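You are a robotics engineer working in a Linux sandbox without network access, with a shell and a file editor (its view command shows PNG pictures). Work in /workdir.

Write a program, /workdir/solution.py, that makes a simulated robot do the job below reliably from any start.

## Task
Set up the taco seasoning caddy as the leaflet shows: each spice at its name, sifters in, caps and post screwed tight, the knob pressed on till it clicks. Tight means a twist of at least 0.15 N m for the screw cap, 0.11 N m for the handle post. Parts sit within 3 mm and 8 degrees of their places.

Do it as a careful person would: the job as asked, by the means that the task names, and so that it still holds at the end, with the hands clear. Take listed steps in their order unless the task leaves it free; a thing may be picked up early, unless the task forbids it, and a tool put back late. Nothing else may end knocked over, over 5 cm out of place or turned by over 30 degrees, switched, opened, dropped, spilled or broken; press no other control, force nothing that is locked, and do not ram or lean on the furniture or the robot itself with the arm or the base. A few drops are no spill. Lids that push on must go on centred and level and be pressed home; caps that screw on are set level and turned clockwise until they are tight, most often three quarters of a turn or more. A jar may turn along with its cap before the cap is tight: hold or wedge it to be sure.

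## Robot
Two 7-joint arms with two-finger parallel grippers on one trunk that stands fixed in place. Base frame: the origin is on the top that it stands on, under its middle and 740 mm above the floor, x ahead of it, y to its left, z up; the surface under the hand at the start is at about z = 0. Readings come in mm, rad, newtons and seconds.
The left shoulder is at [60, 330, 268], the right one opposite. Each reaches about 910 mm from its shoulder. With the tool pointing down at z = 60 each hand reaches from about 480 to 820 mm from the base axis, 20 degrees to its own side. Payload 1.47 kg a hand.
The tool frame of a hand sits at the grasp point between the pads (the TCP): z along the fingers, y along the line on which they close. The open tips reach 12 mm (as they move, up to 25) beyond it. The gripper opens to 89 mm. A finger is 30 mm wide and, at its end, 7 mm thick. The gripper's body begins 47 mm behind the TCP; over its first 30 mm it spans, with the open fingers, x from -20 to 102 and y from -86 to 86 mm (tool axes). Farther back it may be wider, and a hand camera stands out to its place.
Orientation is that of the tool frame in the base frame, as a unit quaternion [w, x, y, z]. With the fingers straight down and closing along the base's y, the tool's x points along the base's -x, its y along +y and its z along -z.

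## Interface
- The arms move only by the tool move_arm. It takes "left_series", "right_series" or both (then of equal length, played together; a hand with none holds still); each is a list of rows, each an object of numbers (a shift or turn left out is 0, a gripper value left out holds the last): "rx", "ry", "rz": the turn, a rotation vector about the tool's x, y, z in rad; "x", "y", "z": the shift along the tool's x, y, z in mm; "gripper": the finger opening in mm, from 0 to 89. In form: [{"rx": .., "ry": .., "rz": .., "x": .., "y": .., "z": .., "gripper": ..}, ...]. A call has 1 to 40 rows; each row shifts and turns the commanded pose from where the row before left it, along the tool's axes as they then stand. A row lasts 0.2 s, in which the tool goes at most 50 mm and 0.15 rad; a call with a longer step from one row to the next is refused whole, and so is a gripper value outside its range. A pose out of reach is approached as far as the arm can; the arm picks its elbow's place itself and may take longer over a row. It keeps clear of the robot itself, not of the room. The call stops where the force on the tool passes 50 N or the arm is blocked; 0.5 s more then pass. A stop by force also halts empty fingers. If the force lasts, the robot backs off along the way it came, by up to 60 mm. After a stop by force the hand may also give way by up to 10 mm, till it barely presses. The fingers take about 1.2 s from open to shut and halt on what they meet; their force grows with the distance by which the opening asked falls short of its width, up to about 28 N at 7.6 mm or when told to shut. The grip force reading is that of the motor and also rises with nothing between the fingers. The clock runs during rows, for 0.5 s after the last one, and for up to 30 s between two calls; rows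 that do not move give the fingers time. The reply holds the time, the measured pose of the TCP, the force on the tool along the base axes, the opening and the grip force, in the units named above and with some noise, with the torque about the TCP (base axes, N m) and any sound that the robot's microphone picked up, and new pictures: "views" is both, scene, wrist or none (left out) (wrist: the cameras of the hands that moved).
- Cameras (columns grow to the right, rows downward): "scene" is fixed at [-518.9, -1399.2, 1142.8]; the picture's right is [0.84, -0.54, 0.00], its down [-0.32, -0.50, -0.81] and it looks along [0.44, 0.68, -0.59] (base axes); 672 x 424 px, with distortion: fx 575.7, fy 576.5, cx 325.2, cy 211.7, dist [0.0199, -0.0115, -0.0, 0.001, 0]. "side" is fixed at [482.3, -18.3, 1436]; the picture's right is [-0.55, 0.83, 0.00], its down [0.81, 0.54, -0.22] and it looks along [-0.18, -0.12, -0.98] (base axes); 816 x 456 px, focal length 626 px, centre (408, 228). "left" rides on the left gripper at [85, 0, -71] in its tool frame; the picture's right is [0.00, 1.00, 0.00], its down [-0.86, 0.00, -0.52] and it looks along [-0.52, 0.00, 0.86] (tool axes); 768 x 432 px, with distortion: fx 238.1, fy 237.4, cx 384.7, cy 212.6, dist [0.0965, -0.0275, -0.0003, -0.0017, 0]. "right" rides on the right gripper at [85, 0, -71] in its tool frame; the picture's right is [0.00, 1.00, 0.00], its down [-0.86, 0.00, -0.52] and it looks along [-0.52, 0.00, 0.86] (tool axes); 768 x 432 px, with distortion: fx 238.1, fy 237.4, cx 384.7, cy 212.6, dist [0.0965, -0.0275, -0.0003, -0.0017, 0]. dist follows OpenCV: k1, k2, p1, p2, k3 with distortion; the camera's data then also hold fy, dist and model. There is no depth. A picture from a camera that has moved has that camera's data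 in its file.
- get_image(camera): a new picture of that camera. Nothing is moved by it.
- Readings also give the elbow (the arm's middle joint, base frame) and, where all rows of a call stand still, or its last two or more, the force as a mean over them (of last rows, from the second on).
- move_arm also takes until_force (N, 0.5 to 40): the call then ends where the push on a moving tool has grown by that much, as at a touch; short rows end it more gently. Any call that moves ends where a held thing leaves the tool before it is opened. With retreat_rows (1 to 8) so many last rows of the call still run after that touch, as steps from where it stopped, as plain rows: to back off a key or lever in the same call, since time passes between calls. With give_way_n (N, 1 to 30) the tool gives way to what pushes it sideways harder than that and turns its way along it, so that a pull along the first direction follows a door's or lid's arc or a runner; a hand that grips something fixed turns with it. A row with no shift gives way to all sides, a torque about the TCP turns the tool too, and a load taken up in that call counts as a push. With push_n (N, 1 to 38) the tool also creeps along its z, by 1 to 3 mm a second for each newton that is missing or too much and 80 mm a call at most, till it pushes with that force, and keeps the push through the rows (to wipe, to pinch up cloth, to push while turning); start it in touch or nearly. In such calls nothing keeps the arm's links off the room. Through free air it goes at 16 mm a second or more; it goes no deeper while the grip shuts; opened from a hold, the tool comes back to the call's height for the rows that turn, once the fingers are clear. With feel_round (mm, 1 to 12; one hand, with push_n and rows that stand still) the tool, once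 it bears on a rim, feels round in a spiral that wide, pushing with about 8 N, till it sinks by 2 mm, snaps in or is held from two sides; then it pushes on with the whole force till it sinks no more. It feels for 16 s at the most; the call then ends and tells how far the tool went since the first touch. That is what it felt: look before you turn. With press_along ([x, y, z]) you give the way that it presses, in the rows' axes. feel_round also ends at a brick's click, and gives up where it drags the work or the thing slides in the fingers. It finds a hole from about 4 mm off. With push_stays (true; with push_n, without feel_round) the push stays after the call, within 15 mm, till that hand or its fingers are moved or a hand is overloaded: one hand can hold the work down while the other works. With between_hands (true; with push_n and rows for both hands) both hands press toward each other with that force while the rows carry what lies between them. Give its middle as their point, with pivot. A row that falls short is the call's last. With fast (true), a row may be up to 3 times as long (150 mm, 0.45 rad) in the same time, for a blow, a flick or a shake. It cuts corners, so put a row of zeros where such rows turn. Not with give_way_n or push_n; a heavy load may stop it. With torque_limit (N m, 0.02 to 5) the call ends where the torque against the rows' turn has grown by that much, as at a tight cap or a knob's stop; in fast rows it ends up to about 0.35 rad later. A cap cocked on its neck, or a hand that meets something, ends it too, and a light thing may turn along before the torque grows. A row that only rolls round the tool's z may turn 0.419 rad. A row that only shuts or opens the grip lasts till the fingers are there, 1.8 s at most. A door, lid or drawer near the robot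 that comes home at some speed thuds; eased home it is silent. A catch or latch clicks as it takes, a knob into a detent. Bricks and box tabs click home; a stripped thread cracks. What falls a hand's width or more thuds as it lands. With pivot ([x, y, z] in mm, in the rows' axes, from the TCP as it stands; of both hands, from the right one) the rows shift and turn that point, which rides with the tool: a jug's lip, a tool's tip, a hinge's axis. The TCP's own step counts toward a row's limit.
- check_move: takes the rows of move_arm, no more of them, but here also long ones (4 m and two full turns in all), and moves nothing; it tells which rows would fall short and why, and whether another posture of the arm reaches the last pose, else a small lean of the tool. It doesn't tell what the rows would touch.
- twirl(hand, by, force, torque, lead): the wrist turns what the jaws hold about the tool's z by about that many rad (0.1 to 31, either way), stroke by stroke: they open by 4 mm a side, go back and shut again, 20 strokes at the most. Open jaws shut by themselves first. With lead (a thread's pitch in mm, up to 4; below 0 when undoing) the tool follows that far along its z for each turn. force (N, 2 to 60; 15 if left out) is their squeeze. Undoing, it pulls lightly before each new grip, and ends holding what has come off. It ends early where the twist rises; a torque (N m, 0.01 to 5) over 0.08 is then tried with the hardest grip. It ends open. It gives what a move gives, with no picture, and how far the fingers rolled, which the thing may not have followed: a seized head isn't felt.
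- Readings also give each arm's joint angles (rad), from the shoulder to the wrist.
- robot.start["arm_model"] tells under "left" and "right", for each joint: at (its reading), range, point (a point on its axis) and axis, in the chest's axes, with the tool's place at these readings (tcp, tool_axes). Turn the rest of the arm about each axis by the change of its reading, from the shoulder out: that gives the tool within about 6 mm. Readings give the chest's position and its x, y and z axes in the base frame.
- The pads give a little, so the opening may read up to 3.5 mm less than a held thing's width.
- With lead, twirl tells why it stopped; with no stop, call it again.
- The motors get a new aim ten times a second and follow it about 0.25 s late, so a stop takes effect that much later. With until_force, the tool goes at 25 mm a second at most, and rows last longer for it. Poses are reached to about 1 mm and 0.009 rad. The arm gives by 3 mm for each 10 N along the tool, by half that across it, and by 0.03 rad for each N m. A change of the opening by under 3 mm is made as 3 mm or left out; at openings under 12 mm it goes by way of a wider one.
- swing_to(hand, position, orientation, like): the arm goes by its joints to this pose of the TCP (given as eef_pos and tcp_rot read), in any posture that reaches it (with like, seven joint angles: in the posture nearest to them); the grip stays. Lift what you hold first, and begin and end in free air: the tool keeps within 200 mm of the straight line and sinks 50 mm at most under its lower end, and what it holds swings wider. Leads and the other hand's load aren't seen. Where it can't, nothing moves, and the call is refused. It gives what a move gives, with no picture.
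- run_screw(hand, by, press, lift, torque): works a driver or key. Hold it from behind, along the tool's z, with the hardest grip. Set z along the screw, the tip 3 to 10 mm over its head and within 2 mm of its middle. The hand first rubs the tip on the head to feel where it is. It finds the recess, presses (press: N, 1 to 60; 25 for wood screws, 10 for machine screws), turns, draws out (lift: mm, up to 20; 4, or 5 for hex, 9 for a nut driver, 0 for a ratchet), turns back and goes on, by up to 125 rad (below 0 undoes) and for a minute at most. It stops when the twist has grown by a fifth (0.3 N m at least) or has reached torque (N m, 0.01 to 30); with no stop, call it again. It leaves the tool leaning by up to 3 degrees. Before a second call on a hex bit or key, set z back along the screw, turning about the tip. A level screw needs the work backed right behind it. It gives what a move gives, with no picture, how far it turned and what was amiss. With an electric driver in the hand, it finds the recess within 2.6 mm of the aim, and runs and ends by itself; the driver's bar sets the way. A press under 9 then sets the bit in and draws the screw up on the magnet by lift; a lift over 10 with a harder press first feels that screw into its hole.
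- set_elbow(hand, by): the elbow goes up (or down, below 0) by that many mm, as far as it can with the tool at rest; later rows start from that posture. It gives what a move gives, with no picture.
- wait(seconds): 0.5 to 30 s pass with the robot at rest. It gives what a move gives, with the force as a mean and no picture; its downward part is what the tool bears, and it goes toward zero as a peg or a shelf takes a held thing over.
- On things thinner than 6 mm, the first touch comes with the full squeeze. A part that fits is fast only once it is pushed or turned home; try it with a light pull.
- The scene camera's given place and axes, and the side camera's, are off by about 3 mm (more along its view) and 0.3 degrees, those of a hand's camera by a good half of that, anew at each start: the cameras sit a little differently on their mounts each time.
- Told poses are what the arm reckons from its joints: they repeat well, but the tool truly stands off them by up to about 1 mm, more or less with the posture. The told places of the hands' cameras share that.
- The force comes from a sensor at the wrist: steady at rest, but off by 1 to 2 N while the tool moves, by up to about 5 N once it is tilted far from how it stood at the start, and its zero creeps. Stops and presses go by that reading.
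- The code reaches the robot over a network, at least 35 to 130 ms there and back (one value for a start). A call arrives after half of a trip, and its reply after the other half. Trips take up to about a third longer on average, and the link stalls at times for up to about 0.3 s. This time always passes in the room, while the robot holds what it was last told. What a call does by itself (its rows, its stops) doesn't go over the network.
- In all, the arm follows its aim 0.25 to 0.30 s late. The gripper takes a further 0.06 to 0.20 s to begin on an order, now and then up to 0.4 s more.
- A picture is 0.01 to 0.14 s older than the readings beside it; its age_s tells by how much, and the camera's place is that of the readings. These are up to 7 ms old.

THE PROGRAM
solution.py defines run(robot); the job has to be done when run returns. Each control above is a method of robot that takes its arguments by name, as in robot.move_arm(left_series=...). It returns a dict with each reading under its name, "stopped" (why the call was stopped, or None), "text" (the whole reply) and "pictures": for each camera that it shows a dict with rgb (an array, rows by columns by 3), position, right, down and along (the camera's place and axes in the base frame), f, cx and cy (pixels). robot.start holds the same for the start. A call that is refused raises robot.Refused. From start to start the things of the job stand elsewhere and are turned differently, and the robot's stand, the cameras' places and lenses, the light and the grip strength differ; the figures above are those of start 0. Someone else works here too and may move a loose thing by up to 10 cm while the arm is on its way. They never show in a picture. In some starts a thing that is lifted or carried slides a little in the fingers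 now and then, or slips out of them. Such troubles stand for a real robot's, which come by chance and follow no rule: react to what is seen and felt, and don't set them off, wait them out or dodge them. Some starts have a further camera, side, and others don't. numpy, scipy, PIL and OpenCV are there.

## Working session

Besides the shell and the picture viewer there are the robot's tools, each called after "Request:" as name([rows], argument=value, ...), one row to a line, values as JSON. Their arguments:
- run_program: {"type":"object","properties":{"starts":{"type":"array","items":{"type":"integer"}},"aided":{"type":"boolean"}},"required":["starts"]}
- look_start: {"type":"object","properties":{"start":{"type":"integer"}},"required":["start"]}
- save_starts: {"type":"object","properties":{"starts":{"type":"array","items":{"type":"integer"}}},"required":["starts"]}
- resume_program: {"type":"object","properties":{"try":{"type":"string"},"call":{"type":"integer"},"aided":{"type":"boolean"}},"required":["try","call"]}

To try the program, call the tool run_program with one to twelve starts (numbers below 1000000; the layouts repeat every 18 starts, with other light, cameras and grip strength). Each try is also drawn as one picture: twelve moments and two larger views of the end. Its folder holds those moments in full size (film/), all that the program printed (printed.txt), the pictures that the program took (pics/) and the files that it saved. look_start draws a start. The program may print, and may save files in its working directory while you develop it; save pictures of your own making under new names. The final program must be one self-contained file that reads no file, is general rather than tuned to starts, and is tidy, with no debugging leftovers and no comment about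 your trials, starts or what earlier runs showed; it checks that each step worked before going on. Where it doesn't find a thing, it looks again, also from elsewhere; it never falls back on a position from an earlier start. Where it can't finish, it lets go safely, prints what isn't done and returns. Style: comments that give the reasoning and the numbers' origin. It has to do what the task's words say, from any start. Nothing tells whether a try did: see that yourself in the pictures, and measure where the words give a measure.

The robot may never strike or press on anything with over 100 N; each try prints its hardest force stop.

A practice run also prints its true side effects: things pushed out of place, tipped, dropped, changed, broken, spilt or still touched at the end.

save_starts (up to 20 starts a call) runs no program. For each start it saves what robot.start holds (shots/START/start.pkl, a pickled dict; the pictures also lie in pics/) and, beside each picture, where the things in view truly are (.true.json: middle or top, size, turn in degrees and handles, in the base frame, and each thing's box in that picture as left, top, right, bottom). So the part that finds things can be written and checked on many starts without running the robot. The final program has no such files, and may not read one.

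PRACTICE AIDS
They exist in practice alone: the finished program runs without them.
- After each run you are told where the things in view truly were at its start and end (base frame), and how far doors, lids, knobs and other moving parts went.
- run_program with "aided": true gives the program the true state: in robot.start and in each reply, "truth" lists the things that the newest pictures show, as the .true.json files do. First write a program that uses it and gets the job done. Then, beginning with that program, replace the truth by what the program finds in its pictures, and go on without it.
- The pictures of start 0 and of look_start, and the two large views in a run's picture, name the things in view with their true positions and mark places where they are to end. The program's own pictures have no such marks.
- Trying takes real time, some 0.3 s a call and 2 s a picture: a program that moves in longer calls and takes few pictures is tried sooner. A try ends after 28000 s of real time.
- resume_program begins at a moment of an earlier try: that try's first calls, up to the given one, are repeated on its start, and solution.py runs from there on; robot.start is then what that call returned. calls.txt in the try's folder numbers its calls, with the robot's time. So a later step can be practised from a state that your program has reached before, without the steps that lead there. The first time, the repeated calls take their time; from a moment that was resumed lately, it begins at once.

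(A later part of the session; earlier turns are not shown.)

```bash
pkill -f t44.py; cd /workdir; ls; wc -l src/*.py; cat build.sh
```

```text
base.py
build.sh
dev.py
devexp.py
ed.py
exp.py
fake.py
fit0.py
geo.py
kin.py
lg.sh
lv.sh
mont.py
pics
pk.py
runs
shots
sol.py
solution.py
src
start0
summ.py
summ.txt
t0.py
t1.py
t10.py
t11.py
t12.py
t13.py
t14.py
t15.py
t16.py
t17.py
t18.py
t19.py
t2.py
t20.py
t21.py
t22.py
t23.py
t24.py
t25.py
t26.py
t27.py
t28.py
t29.py
t3.py
t30.py
t31.py
t32.py
t33.py
t34.py
t35.py
t36.py
t37.py
t38.py
t39.py
t4.py
t40.py
t41.py
t42.py
t43.py
t44.py
t5.py
t6.py
t7.py
t8.py
t9.py
tj.py
tl.py
tmp
   95 src/00_head.py
   36 src/10_edges.py
   98 src/15_models.py
  200 src/20_shot.py
  180 src/30_find.py
  195 src/40_arm.py
  131 src/50_room.py
  287 src/60_plan.py
  195 src/70_look.py
  326 src/80_work.py
  191 src/90_job.py
 1934 total
#!/bin/bash
# ./build.sh -> sol.py ; ./build.sh dev -> solution.py with logging ; ./build.sh final -> clean solution.py
cd /workdir; cat src/[0-9]*.py > sol.py
[ "$1" = dev ] && cat sol.py dev.py > solution.py
[ "$1" = final ] && cp sol.py solution.py
python3 -c "import sol" && python3 -m pyflakes sol.py 2>/dev/null; true
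```

```bash
cd /workdir; cat src/00_head.py src/10_edges.py src/15_models.py src/20_shot.py
```

```text
"""Sets up the taco seasoning caddy.

Lengths are in mm, angles in rad (unless written in degrees), forces in N, all in the base frame.
"""
import contextlib
import functools
import itertools

import cv2
import numpy as np
from PIL import Image, ImageDraw, ImageFont
from scipy.optimize import linear_sum_assignment
from scipy.spatial.transform import Rotation

UP = np.array([0.0, 0.0, 1.0])
DEG = np.pi / 180


# ---------------------------------------------------------------- geometry

def turn(vector):
    """The rotation matrix (or stack of them) for a rotation vector."""
    return Rotation.from_rotvec(np.array(vector, float)).as_matrix()


def turn_vector(matrix):
    return Rotation.from_matrix(matrix).as_rotvec()


def about_z(angle):
    return turn(np.multiply.outer(angle, UP))


def norm(v):
    return np.linalg.norm(v, axis=-1)


def unit(v):
    return v / np.maximum(norm(v), 1e-9)[..., None]


def wrap(angle):
    return (angle + np.pi) % (2 * np.pi) - np.pi


def bearing(v):
    return np.arctan2(v[1], v[0])


def pose(p=(0, 0, 0), R=np.eye(3)):
    """A 4 x 4 pose."""
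    T = np.eye(4)
    T[:3, :3], T[:3, 3] = R, p
    return T


def apply(T, points):
    return np.asarray(points) @ T[:3, :3].T + T[:3, 3]


def shifted(T, by):
    return pose(T[:3, 3] + by, T[:3, :3])


def tilt(T):
    """The angle between a pose's z and the vertical."""
    return np.arccos(np.clip(T[2, 2], -1, 1))


def angle_between(A, B):
    """How far a pose (or each of a stack) is turned against another."""
    return np.arccos(np.clip(((A[..., :3, :3] * B[:3, :3]).sum((-1, -2)) - 1) / 2, -1, 1))


def grid(*axes):
    return np.stack(np.meshgrid(*axes, indexing='ij'), -1).reshape(-1, len(axes))


def circle(radius, n=24, centre=(0, 0)):
    a = np.arange(n) * 2 * np.pi / n
    return radius * np.c_[np.cos(a), np.sin(a)] + centre


def oblong(half_x, half_y, radius=0.0, n=1):
    """A counter-clockwise rectangle; each corner is rounded with n straight pieces."""
    corners = []
    for k, (sx, sy) in enumerate(((1, 1), (-1, 1), (-1, -1), (1, -1))):
        a = (k + np.linspace(0, 1, n + 1 if radius else 1)) * np.pi / 2
        corners.append(np.c_[sx * (half_x - radius) + radius * np.cos(a), sy * (half_y - radius) + radius * np.sin(a)])
    return np.vstack(corners)


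def at_height(outline, z):
    return np.c_[outline, np.full(len(outline), z)]


# ---------------------------------------------------------------- edge models
# A model is a table with a row for each short piece of edge: its middle (0:3), its direction times
# its length (3:6), the normals of the faces to its left (6:9) and right (9:12), and then how it
# looks: weight and contrast as an outline (12, 13) and as an inner edge (14, 15). Contrast is +1
# where the thing (or the left face) is the darker side, -1 where it is the lighter, 0 if unknown.

def pieces(start, end, left, right, looks, spacing):
    rows = []
    for a, b, l, r in zip(*np.broadcast_arrays(start, end, left, right)):
        n = max(1, round(norm(b - a) / spacing))
        rows += [np.r_[a + (b - a) * (i + 0.5) / n, (b - a) / n, l, r, looks] for i in range(n)]
    return np.array(rows)


def prism(outline, bottom, top, tone=0, weights=(1, 1, 1), inner=(0, 0, 0), spacing=7):
    """The edges of an upright prism; weights and inner go with its (bottom rim, sides, top rim)."""
    low, high = at_height(outline, bottom), at_height(outline, top)
    out = np.cross(unit(np.roll(low, -1, 0) - low), UP)
    ends = ((low, np.roll(low, -1, 0), out, -UP), (low, high, np.roll(out, 1, 0), out),
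            (high, np.roll(high, -1, 0), UP, out))
    return np.vstack([pieces(*e, (w, tone, i, 0), spacing) for e, w, i in zip(ends, weights, inner) if w or i])


def marking(outline, z, tone, weight=1.0, spacing=7):
    """The border of a darker (+1) or lighter (-1) patch on a face that looks up."""
    p = at_height(outline, z)
    return pieces(p, np.roll(p, -1, 0), UP, UP, (0, 0, weight, tone), spacing)


def placed(model, T):
    rows = model.copy()
    rows[:, :12] = (model[:, :12].reshape(-1, 3) @ T[:3, :3].T).reshape(-1, 12)
    rows[:, :3] += T[:3, 3]
    return rows


# ---------------------------------------------------------------- the things (measured on the product)
# A part's frame has its origin in the middle of its foot, z up its axis. The caddy's origin lies on
# the table under its stud, x towards a pocket.

FLOOR = 22.0            # height of the pockets' floor
MAT = 7.0               # thickness of the two mats
POCKETS = [pose(R=about_z(k * 72 * DEG)) @ pose((66, 0, FLOOR)) for k in range(5)]


def caddy_model():
    pocket = np.vstack([prism(oblong(24.8, 24.8, 6.5, 2), 0, 16, 1, (1, 0, 1), spacing=12),
                        prism(oblong(21.8, 21.8, 4, 2)[::-1], 0, 16, 1, (1, 0, 1), spacing=12),
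                        marking(oblong(8, 29) + (36, 0), 0, -1, spacing=12)])
    return np.vstack([placed(pocket, T) for T in POCKETS] + [marking(circle(115, 48), FLOOR, 0, 0.5, 20)])


def jar_model():
    """Clear glass: what shows is the body as far up as the spice goes, the mouth and the four labels."""
    label = marking(oblong(14.15, 6.6), 21.0, -1, 2, 5)
    on_face = pose((0, 0, 40.2), turn((90 * DEG, 0, 0)))
    return np.vstack([prism(oblong(20.5, 20.5, 6, 2), 0.3, 57.5, 0, (1, 1, 0), (0.3, 0, 0)), marking(circle(15.2, 16), 82.5, 0, 0.5),
                      prism(oblong(19.6, 19.6, 4, 2), 0, 57.5, 0, (0, 0, 0.7), (0, 0, 0.7))]
                     + [placed(label, pose(R=about_z(k * 90 * DEG)) @ on_face) for k in range(4)])


def jar_skin():
    """The spice shows from above, and on each side below the label."""
    side = grid((19,), (-8, 8), (14, 24), (1,), (0,), (0,)).reshape(-1, 3)
    return np.vstack([grid((-8, 0, 8), (-8, 0, 8), (56,), (0,), (0,), (1,))]
                     + [(side @ about_z(k * 90 * DEG)).reshape(-1, 6) for k in range(4)])


def underside(radius, z, tone):
    """A ring on a face that looks down."""
    return placed(marking(circle(radius, 20), -z, tone), FLIPPED)


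def sifter_model():
    """A flange with a hole in its middle, on a hollow plug. The plug shows only from 27 degrees or more
    off the axis, which is put in by tipping the normals at its rim downwards."""
    plug = prism(circle(14.4), 0, 7.5, -1, (0.7, 0.7, 0), (1, 0, 0))
    plug[:24, 8] = -0.5
    return np.vstack([prism(circle(17.25), 7.5, 13.7, 0, (0.7, 0.7, 1), (0.5, 0, 0.5)), plug,
                      marking(circle(1.75, 6), 13.7, 1), underside(10.2, 0, 1)])


class Kind:
    """One kind of part.

    Its looks: model; tints, its colours as Shot.tint gives them; skin, the points at which to read
    them, each with the way it faces (zero: any way); clear, the least edge support of a true find.
    Its grasp: width between the pads; pinch, the height on it that they close on; depth, how far
    the tips go past that; lean, the most the tool may lean against its axis when it is put in.
    Its seat, as heights of its foot over the table: rim, where it stops if it misses; rest, where
    it stops if it goes in, give or take slack; home, where it ends.
    Its thread: lead, and torque, 1.6 times the task's, which covers the sensor's error."""

    def __init__(self, name, count, outline, height, skin, tints, **more):
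        self.name, self.count, self.outline, self.height, self.tints = name, count, outline, height, np.array(tints)
        self.radius, self.square = outline[:, 0].max(), name == 'shaker'
        self.flat = height < 2 * self.radius
        self.skin = np.pad(skin, ((0, 0), (0, 6 - skin.shape[1])))
        self.hull = np.vstack([at_height(outline, 0), at_height(outline, height)])
        self.middle = np.array([0, 0, height / 2])
        self.__dict__.update(more)


FLIPPED = pose(R=turn((np.pi, 0, 0)))
CADDY = caddy_model()
# The leaflet is a tent card, 418 wide; its face rises 300 mm at 62 degrees from its foot, the origin.
LEAFLET_HULL = np.array([(x, y, z) for y in (-209, 209) for x, z in ((0, 0), (141, 265), (195, 0))], float)
LEAFLET_FACE = pose(R=turn((0, -62 * DEG, 0))) @ pose((150, 0, 0))
LEAFLET = placed(marking(oblong(150, 209), 0, -1, spacing=15), LEAFLET_FACE)
MATS = {1: (130, 115), -1: (135, 115)}  # half sizes of the white mat, on the left, and of the blue one
SPICES = dict(CHILLI=(-0.57, 0.72, 0.26), PAPRIKA=(-0.37, 0.44, 0.68), CUMIN=(-0.49, 0.02, 0.15),
              GARLIC=(0.41, -0.21, -0.43), OREGANO=(-0.31, -0.37, 0.09))

SHAKER = Kind('shaker', 5, oblong(21, 21, 5), 82, jar_skin(), list(SPICES.values()), model=jar_model(), clear=0.18,
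              width=42, pinch=48, depth=10, lean=40 * DEG, rim=38, rest=22, home=22, slack=7)
SIFTER = Kind('sifter', 5, circle(17.2, 12), 13.5, at_height(circle(13, 9), 11), [(0.65, -0.25, -0.68)],
              model=sifter_model(), clear=0.28,
              width=33.5, pinch=10, depth=5, lean=40 * DEG, rim=104, rest=100.5, home=96.5, slack=2)
CAP = Kind('cap', 5, circle(21.5, 12), 23, at_height(circle(11, 9), 12), [(-1.3, -0.2, -0.59)],
           model=np.vstack([prism(circle(21.4), 0.3, 23, 1, inner=(0, 0, 0.3)), underside(18.5, 0, 1)]), clear=0.36,
           width=42.5, pinch=13, depth=7, lean=45 * DEG, rim=108, rest=95.7, home=90, slack=4, torque=0.25, lead=3)
POST = Kind('post', 1, circle(11, 12), 137, grid((0,), (0,), np.linspace(20, 115, 9)), [(-0.27, 0.05, 0.41)],
            model=np.vstack([prism(circle(10.9, 16), 0.5, 126.5, 0, (2, 1, 1), spacing=14),
                             prism(circle(4.8, 12), 127, 136.5, 0, (0, 1, 1), (0, 0, 1))]), clear=0.3,
            width=22, pinch=100, depth=17, lean=15 * DEG, rim=36.4, rest=26, home=22, slack=4, torque=0.18, lead=1.25)
# In the hand, the post's sides run along the fingers and say nothing; its shoulder and pin do.
POST_TOP = np.vstack([prism(circle(10.9), 120, 126.5, 0, (0, 0, 0), (0, 0, 1), 3), prism(circle(4.9, 16), 129, 135, 0, (0, 1, 0)),
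                      prism(circle(3.3, 16), 136, 138, 0, (0, 0, 0), (0, 0, 1.5), 3)])
KNOB = Kind('knob', 1, circle(18, 12), 24, at_height(circle(10, 9), 12), [(-0.62, 0.99, 0.55)],
            model=np.vstack([prism(circle(18), 0, 24, 0), underside(5, 0, 1)]), clear=0.36,
            width=36, pinch=13, depth=6, lean=40 * DEG, rim=159, rest=148.2, home=147, slack=4)
KINDS = (SHAKER, SIFTER, CAP, POST, KNOB)


# ---------------------------------------------------------------- pictures and model fitting

def sample(image, uv):
    """Bilinear look-up at any array of pixel positions; zero outside the picture."""
    flat = np.float32(uv).reshape(-1, 2)
    rows = -(-len(flat) // 1024)
    padded = np.resize(flat, (rows, 1024, 2)) if rows > 1 else flat[None]
    out = cv2.remap(image, padded, None, cv2.INTER_LINEAR)
    return out.reshape(-1, *image.shape[2:])[:len(flat)].reshape(*uv.shape[:-1], *image.shape[2:])


def finger_reach(opening):
    """How far the tips stand beyond the TCP: 12 mm when open, more as their 55 mm links swing in."""
    return np.sqrt(55.0 ** 2 - (opening / 2 - 9.0) ** 2) - 30.0


class Camera:
    """What is learnt about one hand camera: how it really sits on its mount, and its colour cast."""

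    def __init__(self):
        self.mount = np.eye(4)
        self.wood = None


class Shot:
    """One undistorted picture of a hand camera, with its edge maps."""

    def __init__(self, picture, camera, tool, opening):
        self.camera, self.tool = camera, tool
        self.f = np.array([picture['f'], picture.get('fy', picture['f'])], np.float32)
        self.centre = np.array([picture['cx'], picture['cy']], np.float32)
        K = np.array([[self.f[0], 0, self.centre[0]], [0, self.f[1], self.centre[1]], [0, 0, 1.0]])
        size = picture['rgb'].shape[1::-1]
        maps = cv2.initUndistortRectifyMap(K, np.array(picture.get('dist', [0] * 5), float), None, K, size, cv2.CV_32FC1)
        self.rgb = cv2.remap(picture['rgb'], *maps, cv2.INTER_CUBIC, borderMode=cv2.BORDER_REPLICATE)
        R = Rotation.from_matrix([picture['right'], picture['down'], picture['along']]).as_matrix()
        self.told = pose(-R @ np.array(picture['position'], float), R)
        self.soft = cv2.GaussianBlur(self.rgb, (0, 0), 1.2)
        self.levels = self.edge_maps()
        self.clear = self.beside_gripper(opening) & (maps[0] > 2) & (maps[0] < size[0] - 3) \
            & (maps[1] > 2) & (maps[1] < size[1] - 3)
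        self.hide([])

    @property
    def view(self):
        """Takes base coordinates to camera coordinates."""
        return self.camera.mount @ self.told

    @property
    def eye(self):
        return np.linalg.inv(self.view)[:3, 3]

    def pixels(self, points):
        q = apply(self.view, points)
        return q[..., :2] / np.maximum(q[..., 2:], 1) * self.f + self.centre

    def edge_maps(self):
        """Per pixel: the brightness gradient, and the colour gradient with its angle doubled (which
        drops its sign). Both are divided by their neighbourhood's strongest, so that faint and strong
        edges count alike whatever the exposure. Three coarser levels serve the wide searches."""
        smooth = cv2.GaussianBlur(np.float32(self.rgb), (0, 0), 0.8)
        # Shadows change brightness and not hue, so the two hue channels count more.
        mixed = cv2.transform(smooth, np.array([[0.33, 0.34, 0.33], [0.7, -0.7, 0], [0.3, 0.3, -0.6]]))
        gx, gy = (cv2.Sobel(mixed, -1, dx, 1 - dx, scale=0.125) for dx in (1, 0))
        total = np.ones((1, 3))
        cos2, sin2 = cv2.transform(gx * gx - gy * gy, total), cv2.transform(2 * gx * gy, total)
        strength = np.sqrt(cv2.magnitude(cos2, sin2)) + 1e-3
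        # The floor is the grain and the wood's figure: 0.8 grey levels a pixel, plus 2.5 %.
        scale = cv2.blur(cv2.dilate(strength, np.ones((5, 5))) + 0.025 * mixed[..., 0], (3, 3)) + 0.8
        level = cv2.merge([gx[..., 0] / scale, gy[..., 0] / scale, cos2 / strength / scale, sin2 / strength / scale])
        levels = [np.int16(level * 1000)]
        for _ in range(3):
            level = cv2.pyrDown(level)
            # Thin edges fade as they spread; the gain brings them back to full strength.
            levels.append(np.int16(level * 1000 * 1.5 ** len(levels)))
        return levels

    def beside_gripper(self, opening):
        mask = np.ones(self.rgb.shape[:2], np.uint8)
        half, tip = opening / 2, finger_reach(opening)
        finger = grid((-16, 16), (half - 0.5, half + 13), (tip + 1, tip - 50))
        links = grid((-13, 13), (half + 5, half + 26), (tip - 36, tip - 50))
        links = np.vstack([links, grid((-15, 15), (30, 58 + half / 2), (-50,))])
        body = grid((-20, 36), (-62, 62), (-53, -62))
        for points in (finger, finger * (1, -1, 1), links, links * (1, -1, 1), body):
            self.fill(mask, apply(self.tool, points), 0)
        return cv2.erode(mask, np.ones((9, 5))) > 0

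    def fill(self, image, points, value):
        uv = np.int32(np.clip(self.pixels(points), -4000, 4000).round())
        cv2.fillConvexPoly(image, cv2.convexHull(uv), value)

    def hide(self, hulls):
        """Notes how far one can see at each pixel, given the corner points of things in the way."""
        depth = np.full(self.clear.shape, 5000, np.int16)
        far = [apply(self.view, h)[:, 2] for h in hulls]
        for i in np.argsort([-z.mean() for z in far]):
            if far[i].min() > 10:
                self.fill(depth, hulls[i], int(far[i].mean()))
        self.depth = depth * self.clear

    def in_field(self, points, radius):
        q = apply(self.view, points)
        return (np.abs(q[..., :2]) < q[..., 2:] * self.centre / self.f + 1.5 * radius).all(-1)

    def sees(self, uv, depth):
        h, w = self.depth.shape
        u, v = np.clip(uv[..., 0], 0, w - 1).astype(int), np.clip(uv[..., 1], 0, h - 1).astype(int)
        return (depth > 20) & (depth < self.depth[v, u])

    def tint(self, points):
        """The colour at these points as (brightness, red over green, yellow over blue), in logarithms
        and relative to the table's wood, which takes out the exposure and the cast. NaN where hidden."""
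        uv = self.pixels(points)
        f = np.log((sample(self.soft, uv) + 8.0) / (self.camera.wood + 8))
        f = f @ np.array([[1 / 3, 1, 0.5], [1 / 3, -1, 0.5], [1 / 3, 0, -1]])
        return np.where(self.sees(uv, apply(self.view, points)[..., 2])[..., None], f, np.nan)

    def project(self, model, T):
        """The model's pieces for a stack of model-to-camera poses: pixel, normal, weight, contrast."""
        model, R, t = np.float32(model), np.float32(T[:, :3, :3]), np.float32(T[:, None, :3, 3])
        eye = -(t @ R)[:, 0]
        left, right = (eye @ n.T > (n * model[:, :3]).sum(1) for n in (model[:, 6:9], model[:, 9:12]))
        q, d = model[:, :3] @ R.transpose(0, 2, 1) + t, model[:, 3:6] @ R.transpose(0, 2, 1)
        z = np.maximum(q[..., 2:], 1)
        uv = q[..., :2] / z
        along = (d[..., :2] - uv * d[..., 2:]) * (self.f / z)
        length = np.hypot(along[..., 0], along[..., 1]) + 1e-6
        normal = np.stack([-along[..., 1] / length, along[..., 0] / length], -1)
        uv = uv * self.f + self.centre
        both = left & right
        weight = ((left ^ right) * model[:, 12] + both * model[:, 14]) * length * self.sees(uv, z[..., 0])
        return uv, normal, weight, (np.float32(left) - right) * model[:, 13] + both * model[:, 15]

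    def response(self, uv, normal, contrast, level=0):
        """How well the picture shows such an edge there, from -1 to 1."""
        m = sample(self.levels[level], uv / 2 ** level) * np.float32(0.001)
        nx, ny = normal[..., 0], normal[..., 1]
        return np.where(contrast != 0, contrast * (m[..., 0] * nx + m[..., 1] * ny),
                        m[..., 2] * (nx * nx - ny * ny) + m[..., 3] * 2 * nx * ny)


def support(model, poses, shots, level=0):
    """For each pose: the mean response along the model's visible edges, and the root of their length
    in pixels. The first says how well it fits; the product of the two, how sure that is."""
    total, length = np.zeros(len(poses)), np.zeros(len(poses))
    for shot in shots:
        T = shot.view @ poses
        near = np.flatnonzero(shot.in_field(poses[:, :3, 3], norm(model[:, :3]).max()))
        for i in np.array_split(near, len(near) // 600 + 1) if len(near) else []:
            uv, normal, weight, contrast = shot.project(model, T[i])
            total[i] += (weight * shot.response(uv, normal, contrast, level)).sum(1)
            length[i] += weight.sum(1)
    # 30 pixels of doubt keep a pose of which hardly anything shows from scoring well.
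    return total / (length + 30), np.sqrt(length)


def fit(model, T, shots, spread, reaches=(4, 3, 2, 1.5, 1, 1), pivot=0.0, axes=np.eye(3)):
    """Pulls the model onto the nearest edges in the shots, by Gauss-Newton steps.

    spread says how far the pose may be off: 3 shifts, 3 turns (along the given axes, about the
    point at the height pivot on the model's z), and optionally 6 more for the camera's mount.
    A zero holds that freedom fast. reaches are the search ranges of the rounds, in pixels.
    Returns the pose and the change of the mount."""
    spread = np.r_[spread, np.zeros(12 - len(spread))]
    free = np.eye(12)[spread > 0] * spread[spread > 0, None]
    centre = apply(T, (0, 0, pivot))

    def poses(x):
        d = x @ free
        moves, mounts = np.tile(np.eye(4), (2, len(d), 1, 1))
        moves[:, :3, :3], mounts[:, :3, :3] = turn(d[:, 3:6] @ axes.T), turn(d[:, 9:])
        moves[:, :3, 3], mounts[:, :3, 3] = centre - moves[:, :3, :3] @ centre + d[:, :3] @ axes.T, d[:, 6:9]
        return moves @ T, mounts

    x, nudge = np.zeros(len(free)), 0.02
    for reach in reaches:
        things, mounts = poses(x + nudge * np.eye(len(x) + 1, len(x), -1))
        offsets = np.float32(np.linspace(-1, 1, 17) * (1.5 * reach + 0.5))
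        H, g = np.eye(len(x)), -x
        for shot in shots:
            uv, normal, weight, contrast = shot.project(model, mounts @ shot.view @ things)
            on = weight[0] > 0
            if not on.any():
                continue
            uv, normal, weight, contrast = uv[:, on], normal[0, on], weight[0, on], contrast[0, on]
            J = ((uv[1:] - uv[0]) * normal).sum(-1).T / nudge
            profile = shot.response(uv[0, :, None] + offsets[:, None] * normal[:, None], normal[:, None], contrast[:, None])
            rows = np.arange(len(profile))
            k = np.clip((profile * np.exp(-0.3 * (offsets / reach) ** 2)).argmax(1), 1, len(offsets) - 2)
            a, b, c = profile[rows, k - 1], profile[rows, k], profile[rows, k + 1]
            miss = offsets[k] + (offsets[1] - offsets[0]) * np.clip((c - a) / np.maximum(4 * b - 2 * a - 2 * c, 1e-3), -1, 1)
            # One independent measure for each 10 pixels of clear edge, good to half the reach.
            w = 0.4 * weight * np.maximum(b - 0.1, 0) / (reach ** 2 + 2 * miss ** 2)
            H, g = H + J.T @ (J * w[:, None]), g + J.T @ (w * miss)
        x = x + np.linalg.solve(H, g)
    things, mounts = poses(x[None])
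    return things[0], mounts[0]
```

```bash
cd /workdir; cat src/30_find.py src/40_arm.py
```

```text
# ---------------------------------------------------------------- finding things

def learn_wood(camera, shots):
    """The table is the commonest brown thing in a survey; its colour is the reference for all others."""
    r, g, b = np.vstack([s.rgb[::4, ::4][s.clear[::4, ::4]] for s in shots]).T.astype(float)
    brown = (r > g) & (g > b) & (b < 0.6 * r) & (r > 50)
    camera.wood = np.median(np.c_[r, g, b][brown], 0)


def likeness(kind, points, shots, facing=np.zeros(3)):
    """From 0 to 1, how well each set of points (second last axis) has each of the kind's tints.
    Shade mostly moves brightness; a hue scatters the more, the stronger it is."""
    scatter = (0.55, 0.12, 0.3) + np.abs(kind.tints) * (0, 0.2, 0.3)
    total, seen = 0.0, 0.0
    for shot in shots:
        match = np.exp(-0.5 * (((shot.tint(points)[..., None, :] - kind.tints) / scatter) ** 2).sum(-1))
        # Near pictures say more than far ones, and glass mirrors the room when seen at a slant.
        sight = shot.eye - points
        square = np.where(facing.any(-1), np.maximum((unit(sight) * facing).sum(-1) - 0.3, 0), 1)
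        weight = np.isfinite(match) * (square / np.maximum(norm(sight), 150) ** 2)[..., None]
        total, seen = total + (np.nan_to_num(match) * weight).sum(-2), seen + weight.sum(-2)
    return total / (seen + 1e-6)


def attitudes(kind, tilts):
    """The ways a part can rest at these tilts (degrees) on a top at height 0, with its middle over the origin."""
    ways = []
    for angle in tilts:
        if angle % 180:
            yaws = range(0, 360, 10 if kind is POST else 20)
        else:
            yaws = range(0, 90, 15) if kind.square else (0,)
        ways += [about_z(yaw * DEG) @ turn((0, angle * DEG, 0)) for yaw in yaws]
    return np.array([pose(-R @ kind.middle * (1, 1, 0) - UP * (kind.hull @ R[2]).min(), R) for R in ways])


class Part:
    def __init__(self, kind, T):
        self.kind, self.T = kind, T
        self.name = kind.name
        self.rating = self.quality = 0.0
        self.kept = False       # set aside by the robot, and not to be searched for

    @property
    def centre(self):
        return apply(self.T, self.kind.middle)

    @property
    def hull(self):
        return apply(self.T, self.kind.hull)

    def tints(self, shots):
        skin = self.kind.skin
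        return likeness(self.kind, apply(self.T, skin[:, :3]), shots, skin[:, 3:] @ self.T[:3, :3].T)


def best_fit(kind, seeds, shots, reaches=(4, 3, 2, 1.5, 1, 1), lean=0.15):
    """Fits the model from each seed and returns the best supported result as a part."""
    spread = (4, 4, 4, lean, lean, 0.15 * kind.square)
    fits = np.array([fit(kind.model, T, shots, spread, reaches, kind.height / 2, T[:3, :3])[0] for T in seeds])
    mean, root = support(kind.model, fits, shots)
    i = np.argmax(mean * root)
    part = Part(kind, fits[i])
    part.quality = mean[i]
    part.rating = mean[i] * root[i] * np.sqrt(part.tints(shots).max())
    return part


def search(kind, places, shots, tilts):
    """Looks for parts resting at the given places (x, y, height of the top there). Colour picks the
    places worth trying, the blurred edges rank them, and the ten best are fitted in full."""
    ways = attitudes(kind, tilts)
    inside = np.c_[circle(kind.radius / 2, 3), [apply(ways[0], kind.middle)[2]] * 3]
    places = places[likeness(kind, places[:, None] + inside, shots).max(-1) > 0.15]
    poses = np.zeros((0, 4, 4))
    for way in ways:
        there = np.tile(way, (len(places), 1, 1))
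        there[:, :3, 3] += places
        if len(ways) * len(places) > 8000:      # a seventh of the edges does for a first sifting
            there = there[np.argsort(-np.prod(support(kind.model[::7], there, shots, 1), 0))[:8000 // len(ways)]]
        poses = np.concatenate([poses, there])
    score = np.prod(support(kind.model, poses, shots, 1), 0)
    centres = poses[:, :3, :3] @ kind.middle + poses[:, :3, 3]
    found = []
    while len(found) < 10 and (score > 1).any():
        near = norm(centres - centres[score.argmax()]) < max(kind.radius, 17)
        rivals = np.flatnonzero(near)[np.argsort(-score[near])[:5]]
        found.append(best_fit(kind, poses[rivals], shots))
        score[near] = 0
    return found


def overlap(a, b):
    """Whether two finds cannot both be real, because their axes come too near each other."""
    axes = [apply(p.T, p.kind.middle + np.outer(np.linspace(-1, 1, 9), UP) * max(p.kind.height / 2 - p.kind.radius, 0)) for p in (a, b)]
    return norm(axes[0][:, None] - axes[1]).min() < 0.75 * (a.kind.radius + b.kind.radius)


def find(kind, places, shots, known):
    """The parts of a kind that the shots show, best first, apart from known ones."""
    # Standing; lying, also with one end up (a sifter on flange and plug, the post on a rim); leaning; upside down.
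    lying = {SIFTER: (90, 67), POST: (90, 80, 100)}.get(kind, (90,))
    groups = [(0,), lying, (22, 45)] + ([(180, 157, 135)] if kind.flat else [])
    tried = []
    for tilts in groups:
        tried += search(kind, places, shots, tilts)
        found = []
        for part in sorted(tried, key=lambda p: -p.rating):
            if part.rating > 4 and part.quality > kind.clear and not any(overlap(part, o) for o in [*found, *known]):
                found.append(part)
        # A tall part that fits very well as it stands cannot be anything else.
        if not kind.flat and sum(p.quality > 1.7 * kind.clear for p in found) + sum(p.kind is kind for p in known) >= kind.count:
            break
    return found


def name_shakers(found, shots, taken=()):
    """Gives each spice that is still wanted the candidate that suits it best, all taken together."""
    merit = np.array([p.rating * p.tints(shots) / p.tints(shots).max() for p in found]).reshape(-1, len(SPICES))
    merit[:, [spice in taken for spice in SPICES]] = 0
    named = []
    for i, k in zip(*linear_sum_assignment(-np.log(np.maximum(merit, 3)))):
        if merit[i, k] > 3:
            found[i].name = list(SPICES)[k]
            named.append(found[i])
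    return named


def flat_poses(xyyaw):
    poses = np.tile(np.eye(4), (len(xyyaw), 1, 1))
    poses[:, :2, 3], poses[:, :3, :3] = xyyaw[:, :2], about_z(xyyaw[:, 2])
    return poses


def find_standing(model, xyyaw, shots):
    """The best pose of a large thing that stands on the table, and its support."""
    poses = flat_poses(xyyaw)
    best = np.argsort(-np.prod(support(model[::len(model) // 60], poses, shots, 2), 0))[:8]
    fits = np.array([fit(model, T, shots, (8, 8, 0, 0, 0, 0.1), (6, 4, 3, 2, 1))[0] for T in poses[best]])
    mean, root = support(model, fits, shots)
    return fits[np.argmax(mean * root)], mean[np.argmax(mean * root)]


def reads_as(grey, word):
    """How well dark lettering, three pixels to the mm, matches the word in plain bold capitals."""
    font = ImageFont.load_default(60)
    sheet = Image.new('L', (500, 100))
    ImageDraw.Draw(sheet).text((10, 10), word, 255, font, stroke_width=2, stroke_fill=255)
    letters = np.float32(sheet.crop(sheet.getbbox()))

    def strokes(image):
        return cv2.GaussianBlur(image, (0, 0), 1.5) - cv2.GaussianBlur(image, (0, 0), 6)

    # The words fill 46 to 54 mm of the label's 58; a capital is about 0.95 as wide as it is high.
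    sizes = [(w, round(w / len(word) / aspect)) for w in range(138, 163, 3) for aspect in (0.8, 0.95)]
    patterns = (np.pad(cv2.resize(letters, size, interpolation=cv2.INTER_AREA), 3) for size in sizes)
    return max(cv2.matchTemplate(-strokes(grey), strokes(p), cv2.TM_CCOEFF_NORMED).max() for p in patterns)


def read_pockets(caddy, shots):
    """Reads the label on the rim before each pocket. Returns each spice's pocket number, and by
    how much this reading beats the next best one."""
    match = np.zeros((5, 5))
    # The label's middle lies 36 mm out from the pocket's, and the letters' feet point outwards.
    on_label = grid(36 + np.arange(-24, 25) / 3, np.arange(-87, 88) / 3, (0,))
    for k, pocket in enumerate(POCKETS):
        T = caddy @ pocket
        points = apply(T, on_label)
        # The pocket's wall hides the label from a camera on its inner side.
        usable = [s for s in shots if s.sees(s.pixels(points), 50).all()]
        if usable:
            shot = max(usable, key=lambda s: unit(s.eye - points.mean(0)) @ (T[:3, 0] + UP))
            grey = np.float32(sample(shot.rgb, shot.pixels(points)).mean(-1).reshape(49, -1))
            match[:, k] = [reads_as(grey, word) for word in SPICES]
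    orders = np.array(list(itertools.permutations(range(5))))
    totals = match[np.arange(5), orders].sum(1)
    second, best = np.argsort(totals)[-2:]
    return dict(zip(SPICES, orders[best])), totals[best] - totals[second]


# ---------------------------------------------------------------- the arms

class Trouble(Exception):
    """A step did not go as meant; the step above it looks again and tries anew."""


class NoWay(Trouble):
    """A move was not begun."""


class FellShort(Trouble):
    """The robot ended a move early, to keep clear of itself or at the end of its reach."""


class Lost(Trouble):
    """A part that is still needed cannot be found, or cannot be got at."""


DOWN = np.diag([1.0, -1.0, -1.0])       # fingers down, the camera on the side of +x


def pointing(p, yaw, lean=0.0):
    """A tool pose with the camera on the side of that bearing; a positive lean lifts the camera."""
    return pose(p, about_z(yaw) @ DOWN @ turn((0, lean, 0)))


def yaw_of(T):
    """The yaw of a tool pose, whatever its lean."""
    return np.arctan2(T[1, 0] + T[0, 1], T[0, 0] - T[1, 1])


def backed(T, by):
    return T @ pose((0, 0, -by))


class Arm:
    def __init__(self, robot, name, readings):
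        self.robot, self.name, self.readings = robot, name, readings
        self.side = 1 if name == 'left' else -1
        self.camera = Camera()
        self.held = None            # (part, its pose in the tool frame)
        self.shut = False           # whether the fingers were last told to shut
        self.heard = ''             # the replies' texts, kept for the sounds in them
        self.aim = self.tool        # rows count from the commanded pose, so it is kept track of
        model = robot.start['arm_model'][name]
        chest = pose(robot.start['chest position'], np.array(robot.start['chest axes']).T)
        self.rest, self.limits = np.array(model['at']), np.array(model['range'])
        self.points, self.axes = apply(chest, model['point']), unit(np.array(model['axis']) @ chest[:3, :3].T)
        self.rest_tool = chest @ pose(model['tcp'], np.array(model['tool_axes']).T)
        self.base = self.points[0, :2]
        self.sense = np.sign(self.axes[0, 2])       # 1 if a clockwise turn of the hand, seen from above, raises the last joint

    @property
    def tool(self):
        w, x, y, z = self.readings[self.name + '_tcp_rot']
        return pose(self.readings[self.name + '_eef_pos'], Rotation.from_quat((x, y, z, w)).as_matrix())

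    @property
    def opening(self):
        return self.readings[self.name + '_gripper_width']

    @property
    def joints(self):
        return np.array(self.readings[self.name + '_joint angles'])

    def forward(self, joints):
        """The tool's pose, and each joint's point and axis."""
        T, points, axes = np.eye(4), [], []
        for R, point, axis in zip(turn(self.axes * (joints - self.rest)[:, None]), self.points, self.axes):
            points.append(T[:3, :3] @ point + T[:3, 3])
            axes.append(T[:3, :3] @ axis)
            T = T @ pose(point - R @ point, R)
        return T @ self.rest_tool, np.array(points), np.array(axes)

    def solve(self, T, joints=None, roll=2.6):
        """Joint angles for a pose with the elbow straight up, or None if it is not well within reach.
        In rows the arm shifts its elbow and so its last joint by some 0.4 rad, and swings about
        when that joint meets its end at 3.05: hence the limit on the roll."""
        fresh = joints is None
        if fresh:
            heading = bearing(apply(T, (0, 0, -200))[:2] - self.base)
            joints = (self.sense * heading, -0.1, 0, 2, 0, 1.2, self.sense * wrap(heading - yaw_of(T)))
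        joints, used = np.array(joints, float), [0, 1, 3, 4, 5, 6]
        for _ in range(25):
            now, points, axes = self.forward(joints)
            error = np.r_[(T[:3, 3] - now[:3, 3]) / 300, turn_vector(T[:3, :3] @ now[:3, :3].T)]
            if np.abs(error).max() < 1e-3:
                break
            J = np.r_[np.cross(axes, now[:3, 3] - points).T / 300, axes.T][:, used]
            step = J.T @ np.linalg.solve(J @ J.T + 1e-4 * np.eye(6), error)
            joints[used] += step * min(1, 0.5 / np.abs(step).max())
        else:
            return None
        if fresh:
            joints[6] = wrap(joints[6])
        # A goal must leave more to spare than a pose on the way.
        spare = 0.12 if fresh else 0.01
        inside = (joints > self.limits[:, 0] + spare).all() and (joints < self.limits[:, 1] - spare).all()
        # Not stretched out (fourth joint), and the wrist not straight (sixth), where it would whip round.
        bent = joints[3] > 0.6 + spare and joints[5] > 0.17 + spare
        # The robot lets no wrist or hand come within some 190 mm of the other arm's foot and shoulder.
        apart = norm(np.vstack([points[4:], T[:3, 3]])[:, :2] - self.base * (1, -1)).min() > 215
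        return joints if inside and bent and apart and abs(joints[6]) < roll else None

    def call(self, control, **arguments):
        try:
            reply = getattr(self.robot, control)(**arguments)
        except self.robot.Refused as refusal:
            raise NoWay(f'{control} was refused: {refusal}') from None
        self.readings.update(reply)
        self.heard += reply['text']
        # Fingers that have closed further have lost the part, or hold it only by its neck.
        if self.held and ('left the tool' in (reply['stopped'] or '') or self.opening < self.held[0].kind.width - 4):
            self.aim, name, self.held = self.tool, self.held[0].name, None
            raise Trouble(f'the {name} slipped in the fingers')
        return reply

    def rows(self, waypoints, step):
        """Straight rows from the commanded pose through the waypoints, within a row's 0.15 rad."""
        rows, now = [], self.aim
        for T in waypoints:
            shift, spin = T[:3, 3] - now[:3, 3], turn_vector(now[:3, :3].T @ T[:3, :3])
            n = int(max(norm(shift) / step, norm(spin) / 0.145)) + 1
            for i in range(n):
                R = now[:3, :3] @ turn(spin * i / n)
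                rows.append(dict(zip(('x', 'y', 'z', 'rx', 'ry', 'rz'), (np.r_[R.T @ shift, spin] / n).tolist())))
            now = T
        return rows

    def play(self, rows, **options):
        if 'gripper' in rows[0]:
            self.shut = rows[0]['gripper'] == 0
        return self.call('move_arm', **{self.name + '_series': rows}, **options)

    def move(self, *waypoints, step=35, opening=None):
        """Through free air."""
        rows = self.rows(waypoints, step)
        if opening is not None:
            rows[0]['gripper'] = float(opening)
        for i in range(0, len(rows), 40):
            reply = self.play(rows[i:i + 40])
            if reply['stopped']:
                self.aim = self.tool
                raise Trouble(reply['stopped'])
            if 'out of reach' in reply['text']:
                break
        self.arrive(waypoints[-1])

    def rise(self, by):
        """Straight up, as far as the arm can."""
        with contextlib.suppress(FellShort):
            self.move(shifted(self.aim, by * UP), step=12)

    def arrive(self, goal):
        """Poses are reached to 1 mm and 0.009 rad; a greater miss means that the count was off."""
        miss = np.linalg.inv(goal) @ self.tool
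        far, turned = norm(miss[:3, 3]), norm(turn_vector(miss[:3, :3]))
        self.aim = goal if far < 1.8 and turned < 0.014 else self.tool
        if far > 12 or turned > 0.1:
            raise FellShort(f'the {self.name} hand fell {far:.0f} mm short')

    def feel(self, shift, force):
        """Goes straight until it has gone all the way or meets that force; tells whether it touched."""
        start, way = self.aim, unit(shift)
        touched = bool(self.play(self.rows([shifted(start, shift)], max(5, norm(shift) / 39)), until_force=force)['stopped'])
        self.aim = shifted(start, way * ((self.tool - start)[:3, 3] @ way) if touched else shift)
        return touched

    def push(self, rows, force, **options):
        """Plays the rows while pressing straight down, however the hand leans."""
        self.play(rows, push_n=force, press_along=(-self.aim[2, :3]).tolist(), **options)

    def ease(self, force):
        """Takes a push off again. The arm bends under a load, so that the commanded pose runs on by a
        good 0.5 mm for each newton; easing off on the spot brings the two together without dragging."""
        self.push([{}] * (4 + int(force / 6)), 2, give_way_n=1)
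        self.aim = self.tool

    def swing(self, T, joints):
        x, y, z, w = Rotation.from_matrix(T[:3, :3]).as_quat().tolist()
        stopped = self.call('swing_to', hand=self.name, position=T[:3, 3].tolist(), orientation=[w, x, y, z],
                            like=joints.tolist())['stopped']
        if stopped:
            self.aim = self.tool
            raise Trouble(stopped)
        self.arrive(T)

    def grip(self, opening):
        self.play([{'gripper': float(opening)}])

    def look(self):
        picture = self.robot.get_image(camera=self.name)['pictures'][self.name]
        return Shot(picture, self.camera, self.tool, self.opening)
```

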